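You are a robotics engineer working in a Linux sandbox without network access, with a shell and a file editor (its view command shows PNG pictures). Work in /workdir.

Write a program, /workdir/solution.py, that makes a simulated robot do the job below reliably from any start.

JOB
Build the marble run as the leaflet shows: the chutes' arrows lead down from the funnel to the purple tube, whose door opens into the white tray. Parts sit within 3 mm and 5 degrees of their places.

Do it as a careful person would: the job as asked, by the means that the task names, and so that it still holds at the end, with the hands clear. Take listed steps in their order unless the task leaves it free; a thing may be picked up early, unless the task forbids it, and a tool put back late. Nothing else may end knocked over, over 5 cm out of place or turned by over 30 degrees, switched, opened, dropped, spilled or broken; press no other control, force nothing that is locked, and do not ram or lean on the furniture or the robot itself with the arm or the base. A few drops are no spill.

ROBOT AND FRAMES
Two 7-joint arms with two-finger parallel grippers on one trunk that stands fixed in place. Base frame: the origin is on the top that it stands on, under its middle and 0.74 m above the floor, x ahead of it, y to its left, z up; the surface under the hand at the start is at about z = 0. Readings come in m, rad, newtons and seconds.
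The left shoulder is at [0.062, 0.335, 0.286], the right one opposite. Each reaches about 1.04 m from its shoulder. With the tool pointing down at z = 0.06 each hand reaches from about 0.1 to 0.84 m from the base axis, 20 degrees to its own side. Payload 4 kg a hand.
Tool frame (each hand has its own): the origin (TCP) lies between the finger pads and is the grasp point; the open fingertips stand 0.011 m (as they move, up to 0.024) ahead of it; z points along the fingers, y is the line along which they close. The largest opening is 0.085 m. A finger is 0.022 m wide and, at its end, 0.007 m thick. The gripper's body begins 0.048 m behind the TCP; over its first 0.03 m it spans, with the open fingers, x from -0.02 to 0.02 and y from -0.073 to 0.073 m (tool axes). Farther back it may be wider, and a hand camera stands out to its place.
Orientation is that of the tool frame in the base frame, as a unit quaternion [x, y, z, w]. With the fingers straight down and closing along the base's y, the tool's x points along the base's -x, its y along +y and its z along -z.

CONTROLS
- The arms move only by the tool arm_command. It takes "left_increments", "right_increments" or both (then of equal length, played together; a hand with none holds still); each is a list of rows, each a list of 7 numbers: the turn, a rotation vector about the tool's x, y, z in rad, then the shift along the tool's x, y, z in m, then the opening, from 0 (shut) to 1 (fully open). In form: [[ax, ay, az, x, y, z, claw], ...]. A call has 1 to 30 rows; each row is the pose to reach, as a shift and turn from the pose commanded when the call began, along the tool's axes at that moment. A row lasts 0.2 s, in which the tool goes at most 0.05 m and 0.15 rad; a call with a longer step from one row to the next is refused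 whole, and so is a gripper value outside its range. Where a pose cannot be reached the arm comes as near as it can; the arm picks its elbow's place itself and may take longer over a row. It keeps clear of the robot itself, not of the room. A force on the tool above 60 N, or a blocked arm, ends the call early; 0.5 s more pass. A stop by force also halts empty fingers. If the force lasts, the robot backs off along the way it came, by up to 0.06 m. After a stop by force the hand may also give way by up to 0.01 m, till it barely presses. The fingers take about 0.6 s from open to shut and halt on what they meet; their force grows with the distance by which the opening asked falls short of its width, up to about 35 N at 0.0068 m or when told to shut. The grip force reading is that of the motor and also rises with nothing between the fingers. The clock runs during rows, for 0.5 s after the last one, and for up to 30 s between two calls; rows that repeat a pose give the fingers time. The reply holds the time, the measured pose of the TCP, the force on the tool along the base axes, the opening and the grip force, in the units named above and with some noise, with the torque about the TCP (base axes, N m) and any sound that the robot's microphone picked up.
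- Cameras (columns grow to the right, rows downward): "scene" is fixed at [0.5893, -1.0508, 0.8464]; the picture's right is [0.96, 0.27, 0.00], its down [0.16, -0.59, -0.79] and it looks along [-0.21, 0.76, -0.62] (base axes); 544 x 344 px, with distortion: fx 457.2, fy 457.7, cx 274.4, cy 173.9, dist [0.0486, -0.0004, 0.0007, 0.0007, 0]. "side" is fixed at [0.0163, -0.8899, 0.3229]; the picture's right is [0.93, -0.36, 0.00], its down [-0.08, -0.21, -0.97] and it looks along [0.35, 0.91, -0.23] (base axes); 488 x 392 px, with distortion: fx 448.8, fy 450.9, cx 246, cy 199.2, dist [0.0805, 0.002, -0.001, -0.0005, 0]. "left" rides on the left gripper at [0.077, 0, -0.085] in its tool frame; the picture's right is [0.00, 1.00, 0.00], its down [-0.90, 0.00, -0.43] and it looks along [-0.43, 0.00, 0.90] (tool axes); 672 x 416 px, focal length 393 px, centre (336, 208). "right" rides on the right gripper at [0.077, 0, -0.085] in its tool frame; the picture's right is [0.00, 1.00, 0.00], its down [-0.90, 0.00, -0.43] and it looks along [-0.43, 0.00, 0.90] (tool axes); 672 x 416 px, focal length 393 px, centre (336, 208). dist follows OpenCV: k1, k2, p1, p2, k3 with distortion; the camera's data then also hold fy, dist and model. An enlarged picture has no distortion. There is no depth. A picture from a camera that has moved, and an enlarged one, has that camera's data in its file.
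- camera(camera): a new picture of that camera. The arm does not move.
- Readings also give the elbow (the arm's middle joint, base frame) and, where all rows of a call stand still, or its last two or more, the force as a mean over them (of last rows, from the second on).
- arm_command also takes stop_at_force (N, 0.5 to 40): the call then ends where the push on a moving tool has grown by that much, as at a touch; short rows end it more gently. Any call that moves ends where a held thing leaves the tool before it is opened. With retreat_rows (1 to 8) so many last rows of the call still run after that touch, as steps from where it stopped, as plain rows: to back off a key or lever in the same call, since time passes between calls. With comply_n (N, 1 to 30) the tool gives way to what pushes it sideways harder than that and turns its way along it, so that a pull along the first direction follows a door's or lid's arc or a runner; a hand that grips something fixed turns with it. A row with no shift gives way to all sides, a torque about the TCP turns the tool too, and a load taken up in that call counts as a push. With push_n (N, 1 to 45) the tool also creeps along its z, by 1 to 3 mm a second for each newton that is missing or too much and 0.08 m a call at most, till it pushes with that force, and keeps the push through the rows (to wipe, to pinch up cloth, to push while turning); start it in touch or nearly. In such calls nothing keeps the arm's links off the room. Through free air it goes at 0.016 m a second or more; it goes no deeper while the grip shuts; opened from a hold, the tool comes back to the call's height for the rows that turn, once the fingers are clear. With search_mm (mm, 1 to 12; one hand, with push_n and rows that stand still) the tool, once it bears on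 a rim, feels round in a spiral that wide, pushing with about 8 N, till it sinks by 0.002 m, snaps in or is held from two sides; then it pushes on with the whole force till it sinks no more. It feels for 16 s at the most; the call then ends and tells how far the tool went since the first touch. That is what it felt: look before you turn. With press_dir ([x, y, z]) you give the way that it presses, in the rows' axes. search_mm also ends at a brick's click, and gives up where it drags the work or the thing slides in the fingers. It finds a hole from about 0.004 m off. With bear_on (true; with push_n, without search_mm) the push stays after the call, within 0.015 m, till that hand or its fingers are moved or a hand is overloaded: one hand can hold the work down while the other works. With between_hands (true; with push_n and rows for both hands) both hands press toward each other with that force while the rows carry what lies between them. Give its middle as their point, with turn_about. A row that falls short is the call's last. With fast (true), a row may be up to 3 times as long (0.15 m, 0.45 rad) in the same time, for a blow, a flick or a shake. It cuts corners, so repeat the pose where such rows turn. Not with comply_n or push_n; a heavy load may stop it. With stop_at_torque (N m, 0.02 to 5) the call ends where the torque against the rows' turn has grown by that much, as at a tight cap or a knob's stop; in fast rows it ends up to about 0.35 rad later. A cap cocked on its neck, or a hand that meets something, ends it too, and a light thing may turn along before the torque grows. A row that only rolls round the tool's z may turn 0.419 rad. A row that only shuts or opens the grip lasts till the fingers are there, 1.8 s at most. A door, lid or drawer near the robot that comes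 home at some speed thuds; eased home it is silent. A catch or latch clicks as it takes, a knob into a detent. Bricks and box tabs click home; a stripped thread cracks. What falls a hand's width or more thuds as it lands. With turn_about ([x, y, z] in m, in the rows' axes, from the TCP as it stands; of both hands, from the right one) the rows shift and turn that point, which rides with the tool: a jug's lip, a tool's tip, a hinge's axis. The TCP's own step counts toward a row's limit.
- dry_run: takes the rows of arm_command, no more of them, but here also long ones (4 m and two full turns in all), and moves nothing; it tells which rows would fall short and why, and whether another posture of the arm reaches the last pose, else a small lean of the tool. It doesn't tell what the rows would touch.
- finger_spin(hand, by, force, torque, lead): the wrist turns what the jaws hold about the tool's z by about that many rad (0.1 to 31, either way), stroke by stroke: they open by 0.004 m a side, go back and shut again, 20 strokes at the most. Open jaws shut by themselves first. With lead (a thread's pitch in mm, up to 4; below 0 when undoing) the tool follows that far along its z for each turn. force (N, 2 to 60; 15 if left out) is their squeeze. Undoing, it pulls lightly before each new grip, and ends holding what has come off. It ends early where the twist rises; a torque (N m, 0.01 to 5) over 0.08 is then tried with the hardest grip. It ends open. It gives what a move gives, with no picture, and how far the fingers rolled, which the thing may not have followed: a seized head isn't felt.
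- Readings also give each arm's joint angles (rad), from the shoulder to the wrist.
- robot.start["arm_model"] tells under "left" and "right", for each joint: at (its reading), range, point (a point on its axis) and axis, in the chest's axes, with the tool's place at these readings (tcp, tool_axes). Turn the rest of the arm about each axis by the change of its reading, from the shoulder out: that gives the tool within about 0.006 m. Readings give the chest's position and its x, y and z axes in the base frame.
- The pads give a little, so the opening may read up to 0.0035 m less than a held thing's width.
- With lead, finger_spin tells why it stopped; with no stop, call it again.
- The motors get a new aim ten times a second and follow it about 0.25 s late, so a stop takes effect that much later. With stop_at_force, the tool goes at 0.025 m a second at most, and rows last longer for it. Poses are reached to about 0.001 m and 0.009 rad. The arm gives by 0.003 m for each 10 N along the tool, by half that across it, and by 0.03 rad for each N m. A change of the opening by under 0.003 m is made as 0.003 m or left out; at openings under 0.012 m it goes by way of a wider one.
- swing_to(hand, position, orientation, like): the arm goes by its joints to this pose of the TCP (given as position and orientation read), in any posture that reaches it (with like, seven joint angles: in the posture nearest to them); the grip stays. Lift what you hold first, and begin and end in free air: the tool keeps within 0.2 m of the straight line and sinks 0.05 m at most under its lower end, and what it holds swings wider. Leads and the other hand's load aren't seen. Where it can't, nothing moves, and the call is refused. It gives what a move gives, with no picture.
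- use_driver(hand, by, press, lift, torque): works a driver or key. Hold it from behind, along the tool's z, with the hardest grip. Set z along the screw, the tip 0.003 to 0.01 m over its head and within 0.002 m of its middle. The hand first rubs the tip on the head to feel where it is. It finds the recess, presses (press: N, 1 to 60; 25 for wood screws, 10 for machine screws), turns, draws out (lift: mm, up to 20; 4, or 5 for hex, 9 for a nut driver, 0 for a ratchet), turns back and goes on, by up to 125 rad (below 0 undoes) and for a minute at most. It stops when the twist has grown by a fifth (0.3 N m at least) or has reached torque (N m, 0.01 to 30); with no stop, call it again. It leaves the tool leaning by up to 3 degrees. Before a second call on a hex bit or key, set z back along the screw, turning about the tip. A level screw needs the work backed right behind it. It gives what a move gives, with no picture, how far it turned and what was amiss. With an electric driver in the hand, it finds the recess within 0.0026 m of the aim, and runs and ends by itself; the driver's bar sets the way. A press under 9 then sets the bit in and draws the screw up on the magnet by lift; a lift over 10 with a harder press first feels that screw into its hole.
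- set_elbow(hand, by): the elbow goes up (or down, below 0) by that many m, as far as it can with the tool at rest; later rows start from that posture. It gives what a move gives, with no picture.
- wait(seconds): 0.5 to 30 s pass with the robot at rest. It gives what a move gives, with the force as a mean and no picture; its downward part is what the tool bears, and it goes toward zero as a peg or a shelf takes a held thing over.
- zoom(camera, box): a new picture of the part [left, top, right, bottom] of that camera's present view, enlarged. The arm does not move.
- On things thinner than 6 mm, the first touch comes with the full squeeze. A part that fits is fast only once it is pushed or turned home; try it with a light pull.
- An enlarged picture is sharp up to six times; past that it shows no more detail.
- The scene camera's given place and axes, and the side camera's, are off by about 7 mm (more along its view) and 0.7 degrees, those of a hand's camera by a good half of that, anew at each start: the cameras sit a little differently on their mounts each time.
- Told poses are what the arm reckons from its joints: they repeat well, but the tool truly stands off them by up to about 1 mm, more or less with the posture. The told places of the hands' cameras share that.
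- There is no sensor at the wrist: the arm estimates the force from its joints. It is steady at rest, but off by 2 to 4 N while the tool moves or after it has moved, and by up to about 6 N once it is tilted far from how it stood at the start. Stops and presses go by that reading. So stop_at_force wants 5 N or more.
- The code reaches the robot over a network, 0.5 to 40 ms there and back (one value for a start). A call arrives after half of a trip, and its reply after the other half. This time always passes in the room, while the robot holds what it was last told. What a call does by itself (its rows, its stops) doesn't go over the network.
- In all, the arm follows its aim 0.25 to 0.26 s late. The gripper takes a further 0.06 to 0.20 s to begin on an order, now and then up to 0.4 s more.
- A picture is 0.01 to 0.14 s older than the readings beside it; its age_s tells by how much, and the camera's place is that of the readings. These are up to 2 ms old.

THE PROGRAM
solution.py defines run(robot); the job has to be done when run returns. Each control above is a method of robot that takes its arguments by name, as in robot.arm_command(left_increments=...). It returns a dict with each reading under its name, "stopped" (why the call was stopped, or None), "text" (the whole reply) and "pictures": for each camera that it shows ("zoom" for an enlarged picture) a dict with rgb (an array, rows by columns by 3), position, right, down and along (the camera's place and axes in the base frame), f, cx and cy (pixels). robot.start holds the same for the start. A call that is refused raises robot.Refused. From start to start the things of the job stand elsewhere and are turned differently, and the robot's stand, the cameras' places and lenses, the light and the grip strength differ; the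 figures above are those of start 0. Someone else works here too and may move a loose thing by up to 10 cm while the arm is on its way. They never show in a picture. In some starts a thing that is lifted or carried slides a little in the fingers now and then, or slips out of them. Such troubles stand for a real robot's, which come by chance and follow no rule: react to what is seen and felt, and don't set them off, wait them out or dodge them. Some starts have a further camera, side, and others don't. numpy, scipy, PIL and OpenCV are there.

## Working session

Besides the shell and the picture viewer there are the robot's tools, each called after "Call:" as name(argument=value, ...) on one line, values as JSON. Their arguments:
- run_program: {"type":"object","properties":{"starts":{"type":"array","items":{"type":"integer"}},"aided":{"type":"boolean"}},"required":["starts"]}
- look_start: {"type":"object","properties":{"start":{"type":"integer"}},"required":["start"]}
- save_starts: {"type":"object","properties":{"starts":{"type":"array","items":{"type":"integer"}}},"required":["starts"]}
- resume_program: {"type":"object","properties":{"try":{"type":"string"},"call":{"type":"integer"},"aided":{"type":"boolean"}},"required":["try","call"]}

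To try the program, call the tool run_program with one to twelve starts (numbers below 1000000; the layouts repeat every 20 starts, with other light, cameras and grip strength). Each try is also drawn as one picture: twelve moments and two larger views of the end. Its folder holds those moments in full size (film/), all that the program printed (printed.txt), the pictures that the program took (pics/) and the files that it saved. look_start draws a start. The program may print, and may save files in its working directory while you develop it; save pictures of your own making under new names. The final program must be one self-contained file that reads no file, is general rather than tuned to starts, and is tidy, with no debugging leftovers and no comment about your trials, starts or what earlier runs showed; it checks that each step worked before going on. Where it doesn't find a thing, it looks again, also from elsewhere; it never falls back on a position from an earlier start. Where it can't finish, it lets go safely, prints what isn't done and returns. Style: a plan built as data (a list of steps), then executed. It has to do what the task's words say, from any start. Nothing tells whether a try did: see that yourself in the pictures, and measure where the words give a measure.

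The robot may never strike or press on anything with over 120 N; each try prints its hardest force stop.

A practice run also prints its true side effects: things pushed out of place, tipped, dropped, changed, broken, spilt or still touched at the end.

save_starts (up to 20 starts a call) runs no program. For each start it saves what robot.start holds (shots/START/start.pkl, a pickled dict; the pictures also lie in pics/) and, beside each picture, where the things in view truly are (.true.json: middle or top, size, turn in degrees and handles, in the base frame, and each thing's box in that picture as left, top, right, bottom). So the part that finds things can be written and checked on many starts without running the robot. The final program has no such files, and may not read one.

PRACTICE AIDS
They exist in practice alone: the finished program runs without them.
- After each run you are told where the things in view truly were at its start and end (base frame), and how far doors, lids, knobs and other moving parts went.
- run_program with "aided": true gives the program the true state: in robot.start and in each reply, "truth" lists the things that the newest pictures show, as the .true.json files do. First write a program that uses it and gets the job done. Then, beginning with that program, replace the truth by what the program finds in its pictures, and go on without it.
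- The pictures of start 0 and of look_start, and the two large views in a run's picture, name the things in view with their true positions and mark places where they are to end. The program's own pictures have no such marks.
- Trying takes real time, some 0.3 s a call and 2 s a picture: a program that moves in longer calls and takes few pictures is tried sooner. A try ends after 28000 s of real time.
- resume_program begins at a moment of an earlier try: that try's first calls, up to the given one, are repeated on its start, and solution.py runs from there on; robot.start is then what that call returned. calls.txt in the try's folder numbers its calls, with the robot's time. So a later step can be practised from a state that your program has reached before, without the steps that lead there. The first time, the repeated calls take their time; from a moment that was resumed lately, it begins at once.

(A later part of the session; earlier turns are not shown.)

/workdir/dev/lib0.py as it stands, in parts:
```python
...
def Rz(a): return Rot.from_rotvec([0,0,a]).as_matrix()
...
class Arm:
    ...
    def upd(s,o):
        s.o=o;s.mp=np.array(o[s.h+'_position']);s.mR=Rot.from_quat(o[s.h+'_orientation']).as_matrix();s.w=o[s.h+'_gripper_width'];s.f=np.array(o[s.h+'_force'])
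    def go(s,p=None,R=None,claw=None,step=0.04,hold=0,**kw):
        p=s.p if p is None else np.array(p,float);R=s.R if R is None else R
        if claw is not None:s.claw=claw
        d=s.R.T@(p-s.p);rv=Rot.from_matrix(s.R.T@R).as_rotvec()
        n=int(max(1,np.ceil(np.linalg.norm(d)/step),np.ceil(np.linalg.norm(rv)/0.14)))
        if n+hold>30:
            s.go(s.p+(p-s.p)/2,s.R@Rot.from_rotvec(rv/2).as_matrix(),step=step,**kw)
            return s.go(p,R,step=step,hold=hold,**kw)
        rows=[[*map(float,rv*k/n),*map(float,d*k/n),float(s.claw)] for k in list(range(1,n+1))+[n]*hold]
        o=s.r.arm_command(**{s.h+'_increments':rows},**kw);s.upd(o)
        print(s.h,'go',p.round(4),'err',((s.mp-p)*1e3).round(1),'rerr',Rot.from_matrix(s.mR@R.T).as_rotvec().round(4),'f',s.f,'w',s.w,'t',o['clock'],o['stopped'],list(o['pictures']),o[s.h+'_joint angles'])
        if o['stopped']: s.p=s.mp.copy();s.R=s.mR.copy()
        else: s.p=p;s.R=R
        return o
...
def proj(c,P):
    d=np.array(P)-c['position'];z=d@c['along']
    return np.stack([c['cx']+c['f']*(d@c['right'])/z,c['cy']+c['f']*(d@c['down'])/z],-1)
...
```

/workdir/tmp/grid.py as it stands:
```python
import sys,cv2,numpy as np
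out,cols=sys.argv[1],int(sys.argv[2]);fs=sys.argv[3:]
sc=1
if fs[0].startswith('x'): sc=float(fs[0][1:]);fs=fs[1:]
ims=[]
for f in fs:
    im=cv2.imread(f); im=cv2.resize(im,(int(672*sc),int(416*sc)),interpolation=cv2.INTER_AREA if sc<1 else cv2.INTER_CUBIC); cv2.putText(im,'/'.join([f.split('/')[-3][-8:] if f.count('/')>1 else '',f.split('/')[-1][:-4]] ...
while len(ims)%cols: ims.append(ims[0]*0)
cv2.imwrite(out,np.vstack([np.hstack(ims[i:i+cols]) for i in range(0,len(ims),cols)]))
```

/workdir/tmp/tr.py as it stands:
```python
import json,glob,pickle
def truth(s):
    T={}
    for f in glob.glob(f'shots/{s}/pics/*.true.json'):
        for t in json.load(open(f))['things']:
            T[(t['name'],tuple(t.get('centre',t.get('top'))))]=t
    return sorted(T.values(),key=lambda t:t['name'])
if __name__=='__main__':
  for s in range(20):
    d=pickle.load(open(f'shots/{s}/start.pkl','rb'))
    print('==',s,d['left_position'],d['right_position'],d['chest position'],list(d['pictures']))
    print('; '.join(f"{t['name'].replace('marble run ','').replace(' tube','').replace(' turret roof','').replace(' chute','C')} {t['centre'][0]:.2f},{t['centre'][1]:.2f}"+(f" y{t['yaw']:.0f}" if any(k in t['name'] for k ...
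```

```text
truly, at the start (base frame, m): marble run base middle [0.387, -0.016, 0.015], turned -90.0 degrees; purple exit tube middle [0.278, -0.235, 0.022], turned 92.0 degrees; yellow tube middle [0.166, -0.222, 0.022], turned 168.0 degrees; yellow tube middle [0.489, -0.394, 0.022], turned 75.0 degrees; yellow tube middle [0.194, -0.047, 0.022], turned 160.0 degrees; yellow tube middle [0.2, -0.376, 0.022], turned 109.0 degrees; yellow tube middle [0.291, -0.152, 0.022], turned -145.0 degrees; green chute middle [0.139, 0.125, 0.022], turned 97.0 degrees; blue chute middle [0.215, 0.208, 0.022], turned -94.0 degrees; orange chute middle [0.405, 0.186, 0.022], turned 105.0 degrees; red chute middle [0.312, 0.229, 0.022], turned 108.0 degrees; teal funnel middle [0.347, -0.269, 0.019], turned 4.0 degrees; pink turret roof middle [0.379, -0.409, 0.019], turned 168.0 degrees; pink turret roof middle [0.465, -0.27, 0.019], turned -66.0 degrees; jupiter ball middle [0.421, -0.475, 0.052], turned -170.0 degrees; marble run leaflet middle [0.643, 0.087, 0.133], turned -97.0 degrees
truly, at the end (base frame, m): marble run base middle [0.387, -0.016, 0.015], turned -90.0 degrees; purple exit tube middle [0.278, -0.235, 0.022], turned 92.0 degrees; yellow tube middle [0.166, -0.222, 0.022], turned 168.0 degrees; yellow tube middle [0.489, -0.394, 0.022], turned 75.0 degrees; yellow tube middle [0.194, -0.047, 0.022], turned 160.0 degrees; yellow tube middle [0.2, -0.376, 0.022], turned 109.0 degrees; yellow tube middle [0.291, -0.152, 0.022], turned -145.0 degrees; green chute middle [0.139, 0.125, 0.022], turned 97.0 degrees; blue chute middle [0.215, 0.208, 0.022], turned -94.0 degrees; orange chute middle [0.405, 0.186, 0.022], turned 105.0 degrees; red chute middle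 [0.312, 0.229, 0.022], turned 108.0 degrees; teal funnel middle [0.347, -0.269, 0.019], turned 4.0 degrees; pink turret roof middle [0.379, -0.409, 0.019], turned 168.0 degrees; pink turret roof middle [0.465, -0.27, 0.019], turned -66.0 degrees; jupiter ball middle [0.421, -0.475, 0.052], turned -170.0 degrees; marble run leaflet middle [0.643, 0.087, 0.133], turned -97.0 degrees
 [-0.5 -0.  -0. ] rerr [ 0.004   0.0001 -0.0018] f [1.4 1.2 0.5] t 46.9 None [ 0.77  0.62  0.    1.58  0.    0.93 -0.81] [0.766, 0.625, -0.002, 1.585, 0.003, 0.935, -0.81]
left swing [ 0.4258 -0.0227  0.1306] err [ 0.2 -0.5 -0.2] rerr [-0.0014 -0.0015 -0.0045] f [-1.3  1.3 -1. ] t 53.2 None [ 0.77  0.64  0.    1.55 -0.    0.95 -2.41] [0.796, 0.642, 0.049, 1.55, -0.035, 0.949, -2.372]
left swing [0.44 0.26 0.4 ] err [ 0.2  0.2 -0.4] rerr [-0.0022 -0.0023  0.0018] f [-0.9 -0.7 -1. ] t 61.2 None [ 0.22  0.03  0.    1.55  0.04  1.37 -0.22] [0.218, 0.026, 0.009, 1.555, 0.042, 1.363, -0.215]
right swing [ 0.42 -0.04  0.4 ] err [ 0.3  0.4 -0.4] rerr [-0.0037  0.0069 -0.0026] f [ 0.4 -0.9 -0.3] t 63.9 None [ 0.82  0.19  0.    1.39  0.22  1.36 -0.85] [0.777, 0.202, -0.054, 1.377, 0.234, 1.37, -0.857]
right swing [ 0.34 -0.15  0.36] err [-0.4  0.3 -0.1] rerr [ 0.0021 -0.004   0.0019] f [ 0.7  0.5 -0.9] t 65.6 None [ 0.52  0.11  0.    1.57 -0.05  1.54 -0.52] [0.538, 0.108, 0.017, 1.578, -0.051, 1.538, -0.515]
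right swing [ 0.4261 -0.0093  0.1306] err [ 0.1  0.4 -0. ] rerr [-0.0003 -0.0056  0.0032] f [ 0.7 -0.4 -0.5] t 71.7 None [ 0.72  0.6   0.    1.63 -0.    0.91 -2.41] [0.747, 0.599, 0.042, 1.632, -0.026, 0.908, -2.384]
right swing [ 0.4187 -0.0154  0.1306] err [-0.3  0.4  0.1] rerr [-0.002   0.0001 -0.004 ] f [-0.1  0.4 -0.3] t 78.1 None [ 0.72  0.58  0.    1.66 -0.    0.89 -0.81] [0.716, 0.585, -0.003, 1.662, 0.005, 0.897, -0.817]
right swing [0.4692 0.0217 0.2661] err [-0.2  0.5 -0.1] rerr [ 0.0051 -0.0024 -0.0032] f [-1.7 -0.8 -1.4] t 82.2 None [ 0.71  0.58  0.    1.19 -0.    1.37  0.  ] [0.707, 0.579, 0.0, 1.192, 0.0, 1.367, 0.0]
right swing [ 0.4249 -0.0227  0.1306] err [ 0.1 -0.1  0.3] rerr [-0.0056  0.003  -0.0014] f [ 0.8  0.9 -0.6] t 86.3 None [ 0.7   0.58  0.    1.66 -0.    0.89  0.81] [0.681, 0.586, -0.028, 1.658, 0.023, 0.902, 0.791]
right swing [ 0.432  -0.0162  0.1306] err [ 0.4 -0.5  0.1] rerr [ 0.      0.002  -0.0004] f [-0.2  0.6 -0.8] t 92.7 None [ 0.7   0.6   0.    1.63 -0.    0.91  2.41] [0.653, 0.606, -0.066, 1.627, 0.045, 0.913, 2.375]
right swing [0.4788 0.024  0.3609] err [-0.4  0.2  0.3] rerr [0.0016 0.0023 0.0023] f [ 0.2 -0.6 -0.8] t 95.5 None [0.85 0.39 0.   1.26 0.27 1.27 2.24] [0.819, 0.387, -0.038, 1.257, 0.284, 1.272, 2.238]
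right swing [ 0.44 -0.26  0.4 ] err [-0.6  0.1  0.3] rerr [-0.0002 -0.0003  0.002 ] f [-1.9 -0.1 -0.5] t 103.3 None [ 0.22  0.03  0.    1.55  0.04  1.37 -0.22] [0.314, 0.023, 0.106, 1.557, 0.038, 1.367, -0.211]

start 8: the program ran to its end; ended at 105 s after 48 calls; force stops 0; side effects: none; picture: runs/006_start8/film.png
truly, at the start (base frame, m): marble run base middle [0.313, 0.025, 0.015], turned 178.0 degrees; purple exit tube middle [0.299, -0.177, 0.022], turned -73.0 degrees; yellow tube middle [0.225, -0.24, 0.022], turned 125.0 degrees; yellow tube middle [0.089, -0.006, 0.022], turned -107.0 degrees; yellow tube middle [0.391, -0.163, 0.022], turned 110.0 degrees; yellow tube middle [0.133, -0.106, 0.022], turned 76.0 degrees; yellow tube middle [0.448, -0.075, 0.022], turned -152.0 degrees; green chute middle [0.408, 0.346, 0.022], turned -82.0 degrees; blue chute middle [0.21, 0.299, 0.022], turned -139.0 degrees; orange chute middle [0.479, 0.139, 0.022], turned -93.0 degrees; red chute middle [0.34, 0.308, 0.022], turned 92.0 degrees; teal funnel middle [0.493, -0.283, 0.019], turned 27.0 degrees; pink turret roof middle [0.522, -0.02, 0.019], turned -25.0 degrees; pink turret roof middle [0.133, -0.236, 0.019], turned -1.0 degrees; marble run leaflet middle [0.663, 0.091, 0.133], turned -91.0 degrees; jupiter ball middle [0.421, -0.375, 0.052], turned -170.0 degrees
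truly, at the end (base frame, m): marble run base middle [0.313, 0.025, 0.015], turned 178.0 degrees; purple exit tube middle [0.299, -0.177, 0.022], turned -73.0 degrees; yellow tube middle [0.225, -0.24, 0.022], turned 125.0 degrees; yellow tube middle [0.089, -0.006, 0.022], turned -107.0 degrees; yellow tube middle [0.391, -0.163, 0.022], turned 110.0 degrees; yellow tube middle [0.133, -0.106, 0.022], turned 76.0 degrees; yellow tube middle [0.448, -0.075, 0.022], turned -152.0 degrees; green chute middle [0.408, 0.346, 0.022], turned -82.0 degrees; blue chute middle [0.21, 0.299, 0.022], turned -139.0 degrees; orange chute middle [0.479, 0.139, 0.022], turned -93.0 degrees; red chute middle [0.34, 0.308, 0.022], turned 92.0 degrees; teal funnel middle [0.493, -0.283, 0.019], turned 27.0 degrees; pink turret roof middle [0.522, -0.02, 0.019], turned -25.0 degrees; pink turret roof middle [0.133, -0.236, 0.019], turned -1.0 degrees; jupiter ball middle [0.421, -0.375, 0.052], turned -170.0 degrees; venus ball middle [0.423, -0.437, 0.038], turned 110.0 degrees
6] err [ 0.1  0.2 -0.1] rerr [ 0.0001  0.002  -0.0018] f [ 0.1  0.  -0.7] t 48.7 None [ 0.95  0.48  0.    1.86  0.    0.8  -0.81] [0.949, 0.483, 0.007, 1.857, -0.007, 0.805, -0.799]
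left swing [ 0.3109 -0.02    0.1306] err [-0.1  0.3 -0.3] rerr [-0.0002 -0.0028  0.003 ] f [-2.9 -0.9 -2.4] t 55.0 None [ 0.95  0.5   0.    1.83  0.    0.82 -2.41] [0.976, 0.497, 0.04, 1.831, -0.024, 0.812, -2.388]
left swing [0.44 0.26 0.4 ] err [-0.1  0.2  0.1] rerr [-0.0024  0.0017  0.0038] f [-2.1 -0.2 -1.7] t 63.1 None [ 0.22  0.03  0.    1.55  0.04  1.37 -0.22] [0.248, 0.026, 0.038, 1.553, 0.038, 1.367, -0.216]
right swing [ 0.42 -0.04  0.4 ] err [ 0.1  0.3 -0.2] rerr [0.     0.0029 0.    ] f [-1.5  0.2  1.4] t 65.7 None [ 0.82  0.19  0.    1.39  0.22  1.36 -0.85] [0.777, 0.199, -0.054, 1.381, 0.234, 1.365, -0.855]
right swing [ 0.34 -0.15  0.36] err [ 0.  -0.5 -0.1] rerr [ 0.0041 -0.002   0.0018] f [0.2 0.3 1.4] t 67.4 None [ 0.52  0.11  0.    1.57 -0.05  1.54 -0.52] [0.534, 0.108, 0.017, 1.578, -0.052, 1.539, -0.51]
right swing [ 0.3112 -0.0066  0.1306] err [-0.1  0.3 -0.5] rerr [-0.0028 -0.0001 -0.0022] f [-0.7 -1.   3. ] t 73.6 None [ 0.91  0.46  0.    1.9  -0.    0.79 -2.41] [0.922, 0.464, 0.017, 1.894, -0.009, 0.787, -2.403]
right swing [ 0.305  -0.014   0.1306] err [ 0.4 -0.2  0.1] rerr [-0.0021  0.0019 -0.0033] f [-0.4  1.2  1.7] t 80.0 None [ 0.91  0.44  0.    1.93 -0.    0.77 -0.81] [0.897, 0.447, -0.012, 1.923, 0.007, 0.775, -0.819]
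right swing [0.3476 0.0319 0.2661] err [ 0.3 -0.2  0. ] rerr [-0.0001 -0.0045 -0.0033] f [-2.3 -0.1  0. ] t 84.1 None [ 0.9   0.4   0.    1.49 -0.    1.25  0.  ] [0.873, 0.398, -0.038, 1.491, 0.019, 1.25, -0.019]
right swing [ 0.3125 -0.02    0.1306] err [ 0.1 -0.3 -0.1] rerr [-0.0015  0.0013 -0.0025] f [-1.1  0.3  2.9] t 88.2 None [0.89 0.44 0.   1.93 0.   0.77 0.81] [0.845, 0.447, -0.052, 1.923, 0.033, 0.773, 0.78]
right swing [ 0.3183 -0.0123  0.1306] err [-0.4 -0.4  0.5] rerr [ 0.0003 -0.004  -0.0016] f [-1.  -1.1 -0.1] t 94.6 None [ 0.89  0.46  0.    1.9  -0.    0.79  2.41] [0.845, 0.461, -0.058, 1.897, 0.04, 0.782, 2.374]
right swing [0.4048 0.065  0.3609] err [0.1 0.5 0.3] rerr [-0.0016  0.0042 -0.0023] f [-1.3 -0.1  0.6] t 97.9 None [1.03 0.36 0.   1.3  0.31 1.31 2.06] [1.005, 0.365, -0.028, 1.292, 0.316, 1.316, 2.056]
right swing [ 0.44 -0.26  0.4 ] err [ 0.  -0.5  0.4] rerr [-0.0038  0.0017 -0.0024] f [-0.7  1.3  1.1] t 105.2 None [ 0.22  0.03  0.    1.55  0.04  1.37 -0.22] [0.377, 0.024, 0.169, 1.555, 0.04, 1.37, -0.213]

start 9: the program ran to its end; ended at 103 s after 48 calls; force stops 0; side effects: none; picture: runs/006_start9/film.png
truly, at the start (base frame, m): marble run base middle [0.391, -0.003, 0.015], turned 137.0 degrees; purple exit tube middle [0.236, -0.189, 0.022], turned -88.0 degrees; yellow tube middle [0.133, 0.047, 0.022], turned 43.0 degrees; yellow tube middle [0.294, -0.274, 0.022], turned 6.0 degrees; yellow tube middle [0.202, 0.0, 0.022], turned -2.0 degrees; yellow tube middle [0.529, -0.24, 0.022], turned -32.0 degrees; yellow tube middle [0.425, -0.334, 0.022], turned -22.0 degrees; green chute middle [0.394, 0.232, 0.022], turned -97.0 degrees; blue chute middle [0.188, 0.282, 0.022], turned 41.0 degrees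; orange chute middle [0.515, 0.224, 0.022], turned 88.0 degrees; red chute middle [0.311, 0.225, 0.022], turned 90.0 degrees; teal funnel middle [0.334, -0.345, 0.019], turned 82.0 degrees; pink turret roof middle [0.391, -0.21, 0.019], turned -72.0 degrees; pink turret roof middle [0.206, -0.272, 0.019], turned 130.0 degrees; jupiter ball middle [0.421, -0.425, 0.052], turned -170.0 degrees; marble run leaflet middle [0.659, 0.049, 0.133], turned -92.0 degrees
truly, at the end (base frame, m): marble run base middle [0.391, -0.003, 0.015], turned 137.0 degrees; purple exit tube middle [0.236, -0.189, 0.022], turned -88.0 degrees; yellow tube middle [0.133, 0.047, 0.022], turned 43.0 degrees; yellow tube middle [0.294, -0.274, 0.022], turned 6.0 degrees; yellow tube middle [0.202, 0.0, 0.022], turned -2.0 degrees; yellow tube middle [0.529, -0.24, 0.022], turned -32.0 degrees; yellow tube middle [0.425, -0.334, 0.022], turned -22.0 degrees; green chute middle [0.394, 0.232, 0.022], turned -97.0 degrees; blue chute middle [0.188, 0.282, 0.022], turned 41.0 degrees; orange chute middle [0.515, 0.224, 0.022], turned 88.0 degrees; red chute middle [0.311, 0.225, 0.022], turned 90.0 degrees; teal funnel middle [0.334, -0.345, 0.019], turned 82.0 degrees; pink turret roof middle [0.391, -0.21, 0.019], turned -72.0 degrees; pink turret roof middle [0.206, -0.272, 0.019], turned 130.0 degrees; jupiter ball middle [0.421, -0.425, 0.052], turned -170.0 degrees; uranus ball middle [0.273, -0.423, 0.043], turned 150.0 degrees
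 [ 0.1 -0.  -0.1] rerr [-0.0019  0.0021  0.0015] f [ 1.1 -0.2 -0.8] t 46.9 None [ 0.88  0.57  0.    1.7  -0.    0.88 -0.81] [0.881, 0.567, 0.009, 1.696, -0.01, 0.88, -0.798]
left swing [ 0.3646 -0.0377  0.1306] err [-0.1  0.5 -0.3] rerr [-0.0001 -0.0028 -0.0021] f [ 0.   0.2 -0.2] t 53.2 None [ 0.88  0.58  0.    1.66  0.    0.9  -2.41] [0.894, 0.583, 0.024, 1.665, -0.016, 0.892, -2.391]
left swing [0.44 0.26 0.4 ] err [-0.5  0.   0.2] rerr [-0.0024 -0.0023  0.0038] f [ 0.2 -0.4 -0.9] t 61.2 None [ 0.22  0.03  0.    1.55  0.04  1.37 -0.22] [0.246, 0.024, 0.038, 1.557, 0.038, 1.363, -0.216]
right swing [ 0.42 -0.04  0.4 ] err [ 0.1  0.4 -0.1] rerr [-0.004   0.0029 -0.0006] f [-1.  -0.1 -1.1] t 63.8 None [ 0.82  0.19  0.    1.39  0.22  1.36 -0.85] [0.836, 0.197, 0.019, 1.382, 0.218, 1.365, -0.841]
right swing [ 0.34 -0.15  0.36] err [-0.4 -0.7 -0.1] rerr [0.0061 0.     0.0017] f [-1.2  1.3 -1.4] t 65.4 None [ 0.52  0.11  0.    1.57 -0.05  1.54 -0.52] [0.499, 0.108, -0.019, 1.578, -0.052, 1.538, -0.513]
right swing [ 0.3652 -0.0243  0.1306] err [-0.  -0.5 -0. ] rerr [0.0002 0.0057 0.0055] f [-1.2  1.  -0.1] t 71.6 None [ 0.79  0.5   0.    1.82 -0.    0.82 -2.41] [0.805, 0.501, 0.035, 1.82, -0.028, 0.822, -2.375]
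right swing [ 0.3582 -0.0309  0.1306] err [ 0.1  0.1 -0. ] rerr [-0.002   0.002  -0.0056] f [-1.5  1.5 -0.1] t 77.9 None [ 0.79  0.48  0.    1.85  0.    0.8  -0.81] [0.77, 0.487, -0.019, 1.85, 0.012, 0.808, -0.824]
right swing [0.4061 0.0094 0.2661] err [ 0.2 -0.3 -0.3] rerr [-0.0026  0.0011 -0.0005] f [-1.4  1.7 -0.1] t 81.9 None [ 0.78  0.45  0.    1.41  0.    1.28 -0.  ] [0.744, 0.454, -0.049, 1.403, 0.024, 1.286, -0.019]
right swing [ 0.3649 -0.0377  0.1306] err [ 0.2 -0.4  0.4] rerr [-0.0028 -0.      0.0036] f [-1.1  1.  -0.2] t 86.0 None [ 0.76  0.48  0.    1.85 -0.    0.8   0.81] [0.749, 0.485, -0.017, 1.852, 0.014, 0.806, 0.806]
right swing [ 0.3716 -0.0308  0.1306] err [-0.2 -0.1 -0.1] rerr [ 0.004  -0.0019 -0.0021] f [-0.8  1.   0.6] t 92.4 None [ 0.77  0.5   0.    1.82 -0.    0.82  2.41] [0.749, 0.501, -0.016, 1.824, 0.009, 0.813, 2.403]
right swing [0.4828 0.037  0.3609] err [ 0.5 -0.3  0.1] rerr [-0.0007  0.0023  0.0039] f [-1.9  0.8 -1.3] t 95.7 None [0.86 0.42 0.   1.21 0.27 1.29 2.24] [0.853, 0.419, 0.0, 1.21, 0.269, 1.29, 2.246]
right swing [ 0.44 -0.26  0.4 ] err [-0.2 -0.2 -0.2] rerr [-0.0044  0.0036  0.0036] f [-0.7  1.1 -0.6] t 103.4 None [ 0.22  0.03  0.    1.55  0.04  1.37 -0.22] [0.295, 0.028, 0.084, 1.553, 0.042, 1.37, -0.213]
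```

```bash
cd /workdir; grep -lE "stopped in" runs/006*/printed.txt; ls runs/006_start0/pics/*.png | xargs -n1 basename | tr '\n' ' '; python3 - <<'E'
import glob,cv2,numpy as np
ims=[]
for s in range(10):
    f=sorted(glob.glob(f'runs/006_start{s}/pics/*.png'))[-1]
    ims.append(cv2.imread(f)[::-1,::-1][80:380,90:590])
ims+=[ims[0]*0]*2
cv2.imwrite('tmp/a.png',np.vstack([np.hstack(ims[i*4:i*4+4]) for i in range(3)]))
E
python3 tmp/grid.py tmp/b.png 3 $(for s in 2 4 6; do ls runs/006_start$s/pics/*t.png | sed -n '3p;4p;6p'; done) 
```

```text
000_left.png 000_right.png 000_scene.png 000_side.png 007_left.png 009_left.png 011_left.png 015_zoom.png 019_zoom.png 023_zoom.png 026_zoom.png 030_zoom.png 033_right.png 035_right.png 037_right.png 041_zoom.png 045_zoom.png 049_zoom.png 052_zoom.png 056_zoom.png 058_right.png 
```

View /workdir/tmp/a.png

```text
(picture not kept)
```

View /workdir/tmp/b.png

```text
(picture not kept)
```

```bash
cd /workdir; ls dev tmp runs; cat > tmp/col.py <<'E'
import sys,glob,json,cv2,numpy as np
sys.path.insert(0,'tmp');sys.path.insert(0,'dev')
from tr import truth
from lib0 import proj,Rz
W=900
can=np.zeros((W,2*W,3),np.float32);cnt=np.zeros((W,2*W),np.float32)
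tabs=[]
for s in range(20):
    fs=[f for f in glob.glob(f'runs/006_start{s}/pics/*.png') if '000_' not in f][:0]+sorted(f for f in glob.glob(f'runs/006_start{s}/pics/*.png') if '000_' not in f)[:-1]
    if s==0: fs+=sorted(glob.glob('runs/005_start0/pics/*t.png'))[2:]
    if s>=10: fs=glob.glob(f'shots/{s}/pics/*t.png')
    for f in fs:
        c={k:np.array(v) for k,v in json.load(open(f[:-3]+'json')).items()}
        im=cv2.GaussianBlur(cv2.imread(f)[...,::-1].astype(np.float32),(0,0),1.0)
        if s>=10:
            import pickle; im=cv2.GaussianBlur(pickle.load(open(f'shots/{s}/start.pkl','rb'))['pictures'][f.split('_')[-1][:-4]]['rgb'].astype(np.float32),(0,0),1.0)
        m=np.zeros(im.shape[:2],np.uint8)
        for t in truth(s):
            if any(k in t['name'] for k in('leaflet','ball',' marble')):continue
            P=np.array([[a,b,d] for a in(-.5,.5) for b in(-.5,.5) for d in(-.5,.5)])*t['size']@Rz(np.radians(t['yaw'])).T+t['centre']
            if (((P-c['position'])@c['along'])<0.05).any():continue
            cv2.fillConvexPoly(m,cv2.convexHull(proj(c,P).astype(np.int32)),1)
        g=cv2.morphologyEx(im,cv2.MORPH_GRADIENT,np.ones((3,3))).max(2)
        px=im[(m>0)&(g<14)&(im.max(2)>25)]
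        ch=im/im.sum(2,keepdims=True);tm=(ch[...,1]>.35)&(ch[...,1]<.42)&(ch[...,0]>.25)&(ch[...,1]-ch[...,0]>.025)&(im[...,1]>70)
        tab=np.median(im[tm],0);tabs.append(tab)
        px=px[np.random.rand(len(px))<6000/max(len(px),1)]
        for k,p in enumerate((px,px*(np.array([.83,1,.86])*tab[1]/tab))):
            h=cv2.cvtColor(p[None].astype(np.float32),cv2.COLOR_RGB2HSV)[0] if len(p) else np.zeros((0,3))
            u=(W/2+h[:,1]*np.cos(np.radians(h[:,0]))*440+k*W).astype(int);v=(W/2-h[:,1]*np.sin(np.radians(h[:,0]))*440).astype(int)
            np.add.at(can,(v,u),p);np.add.at(cnt,(v,u),1)
out=np.clip(can/np.maximum(cnt,1)[...,None]*1.8,0,255);out[cnt==0]=255
out=out[...,::-1].astype(np.uint8).copy()
for k in(0,1):
    for r in(.2,.4,.6,.8,1):cv2.circle(out,(W//2+k*W,W//2),int(440*r),(0,0,0),1)
    for a in range(0,360,15):
        p=(int(W/2+k*W+420*np.cos(np.radians(a))),int(W/2-420*np.sin(np.radians(a))));cv2.line(out,(W//2+k*W,W//2),p,(200,200,200),1);cv2.putText(out,str(a),p,0,.4,(0,0,0))
cv2.imwrite('tmp/a.png',out)
tabs=np.array(tabs);print(np.percentile(tabs/tabs[:,1:2],[0,5,50,95,100],axis=0),np.percentile(tabs[:,1],[0,50,100]))
E
python3 tmp/col.py
```

```text
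dev:
lib0.py

runs:
002_start0
003_start0
004_start0
005_start0
006_start0
006_start1
006_start2
006_start3
006_start4
006_start5
006_start6
006_start7
006_start8
006_start9

tmp:
a.png
b.png
grid.py
kin0.py
m_scene0.png
m_scene1.png
mont.py
swingchk.py
tr.py
[[0.77393663 1.         0.70453489]
 [0.85244942 1.         0.85176951]
 [0.87041312 1.         0.88060081]
 [0.91490835 1.         0.90768105]
 [0.92283565 1.         0.95527059]] [ 91.74411774 124.31606293 170.06828308]
```

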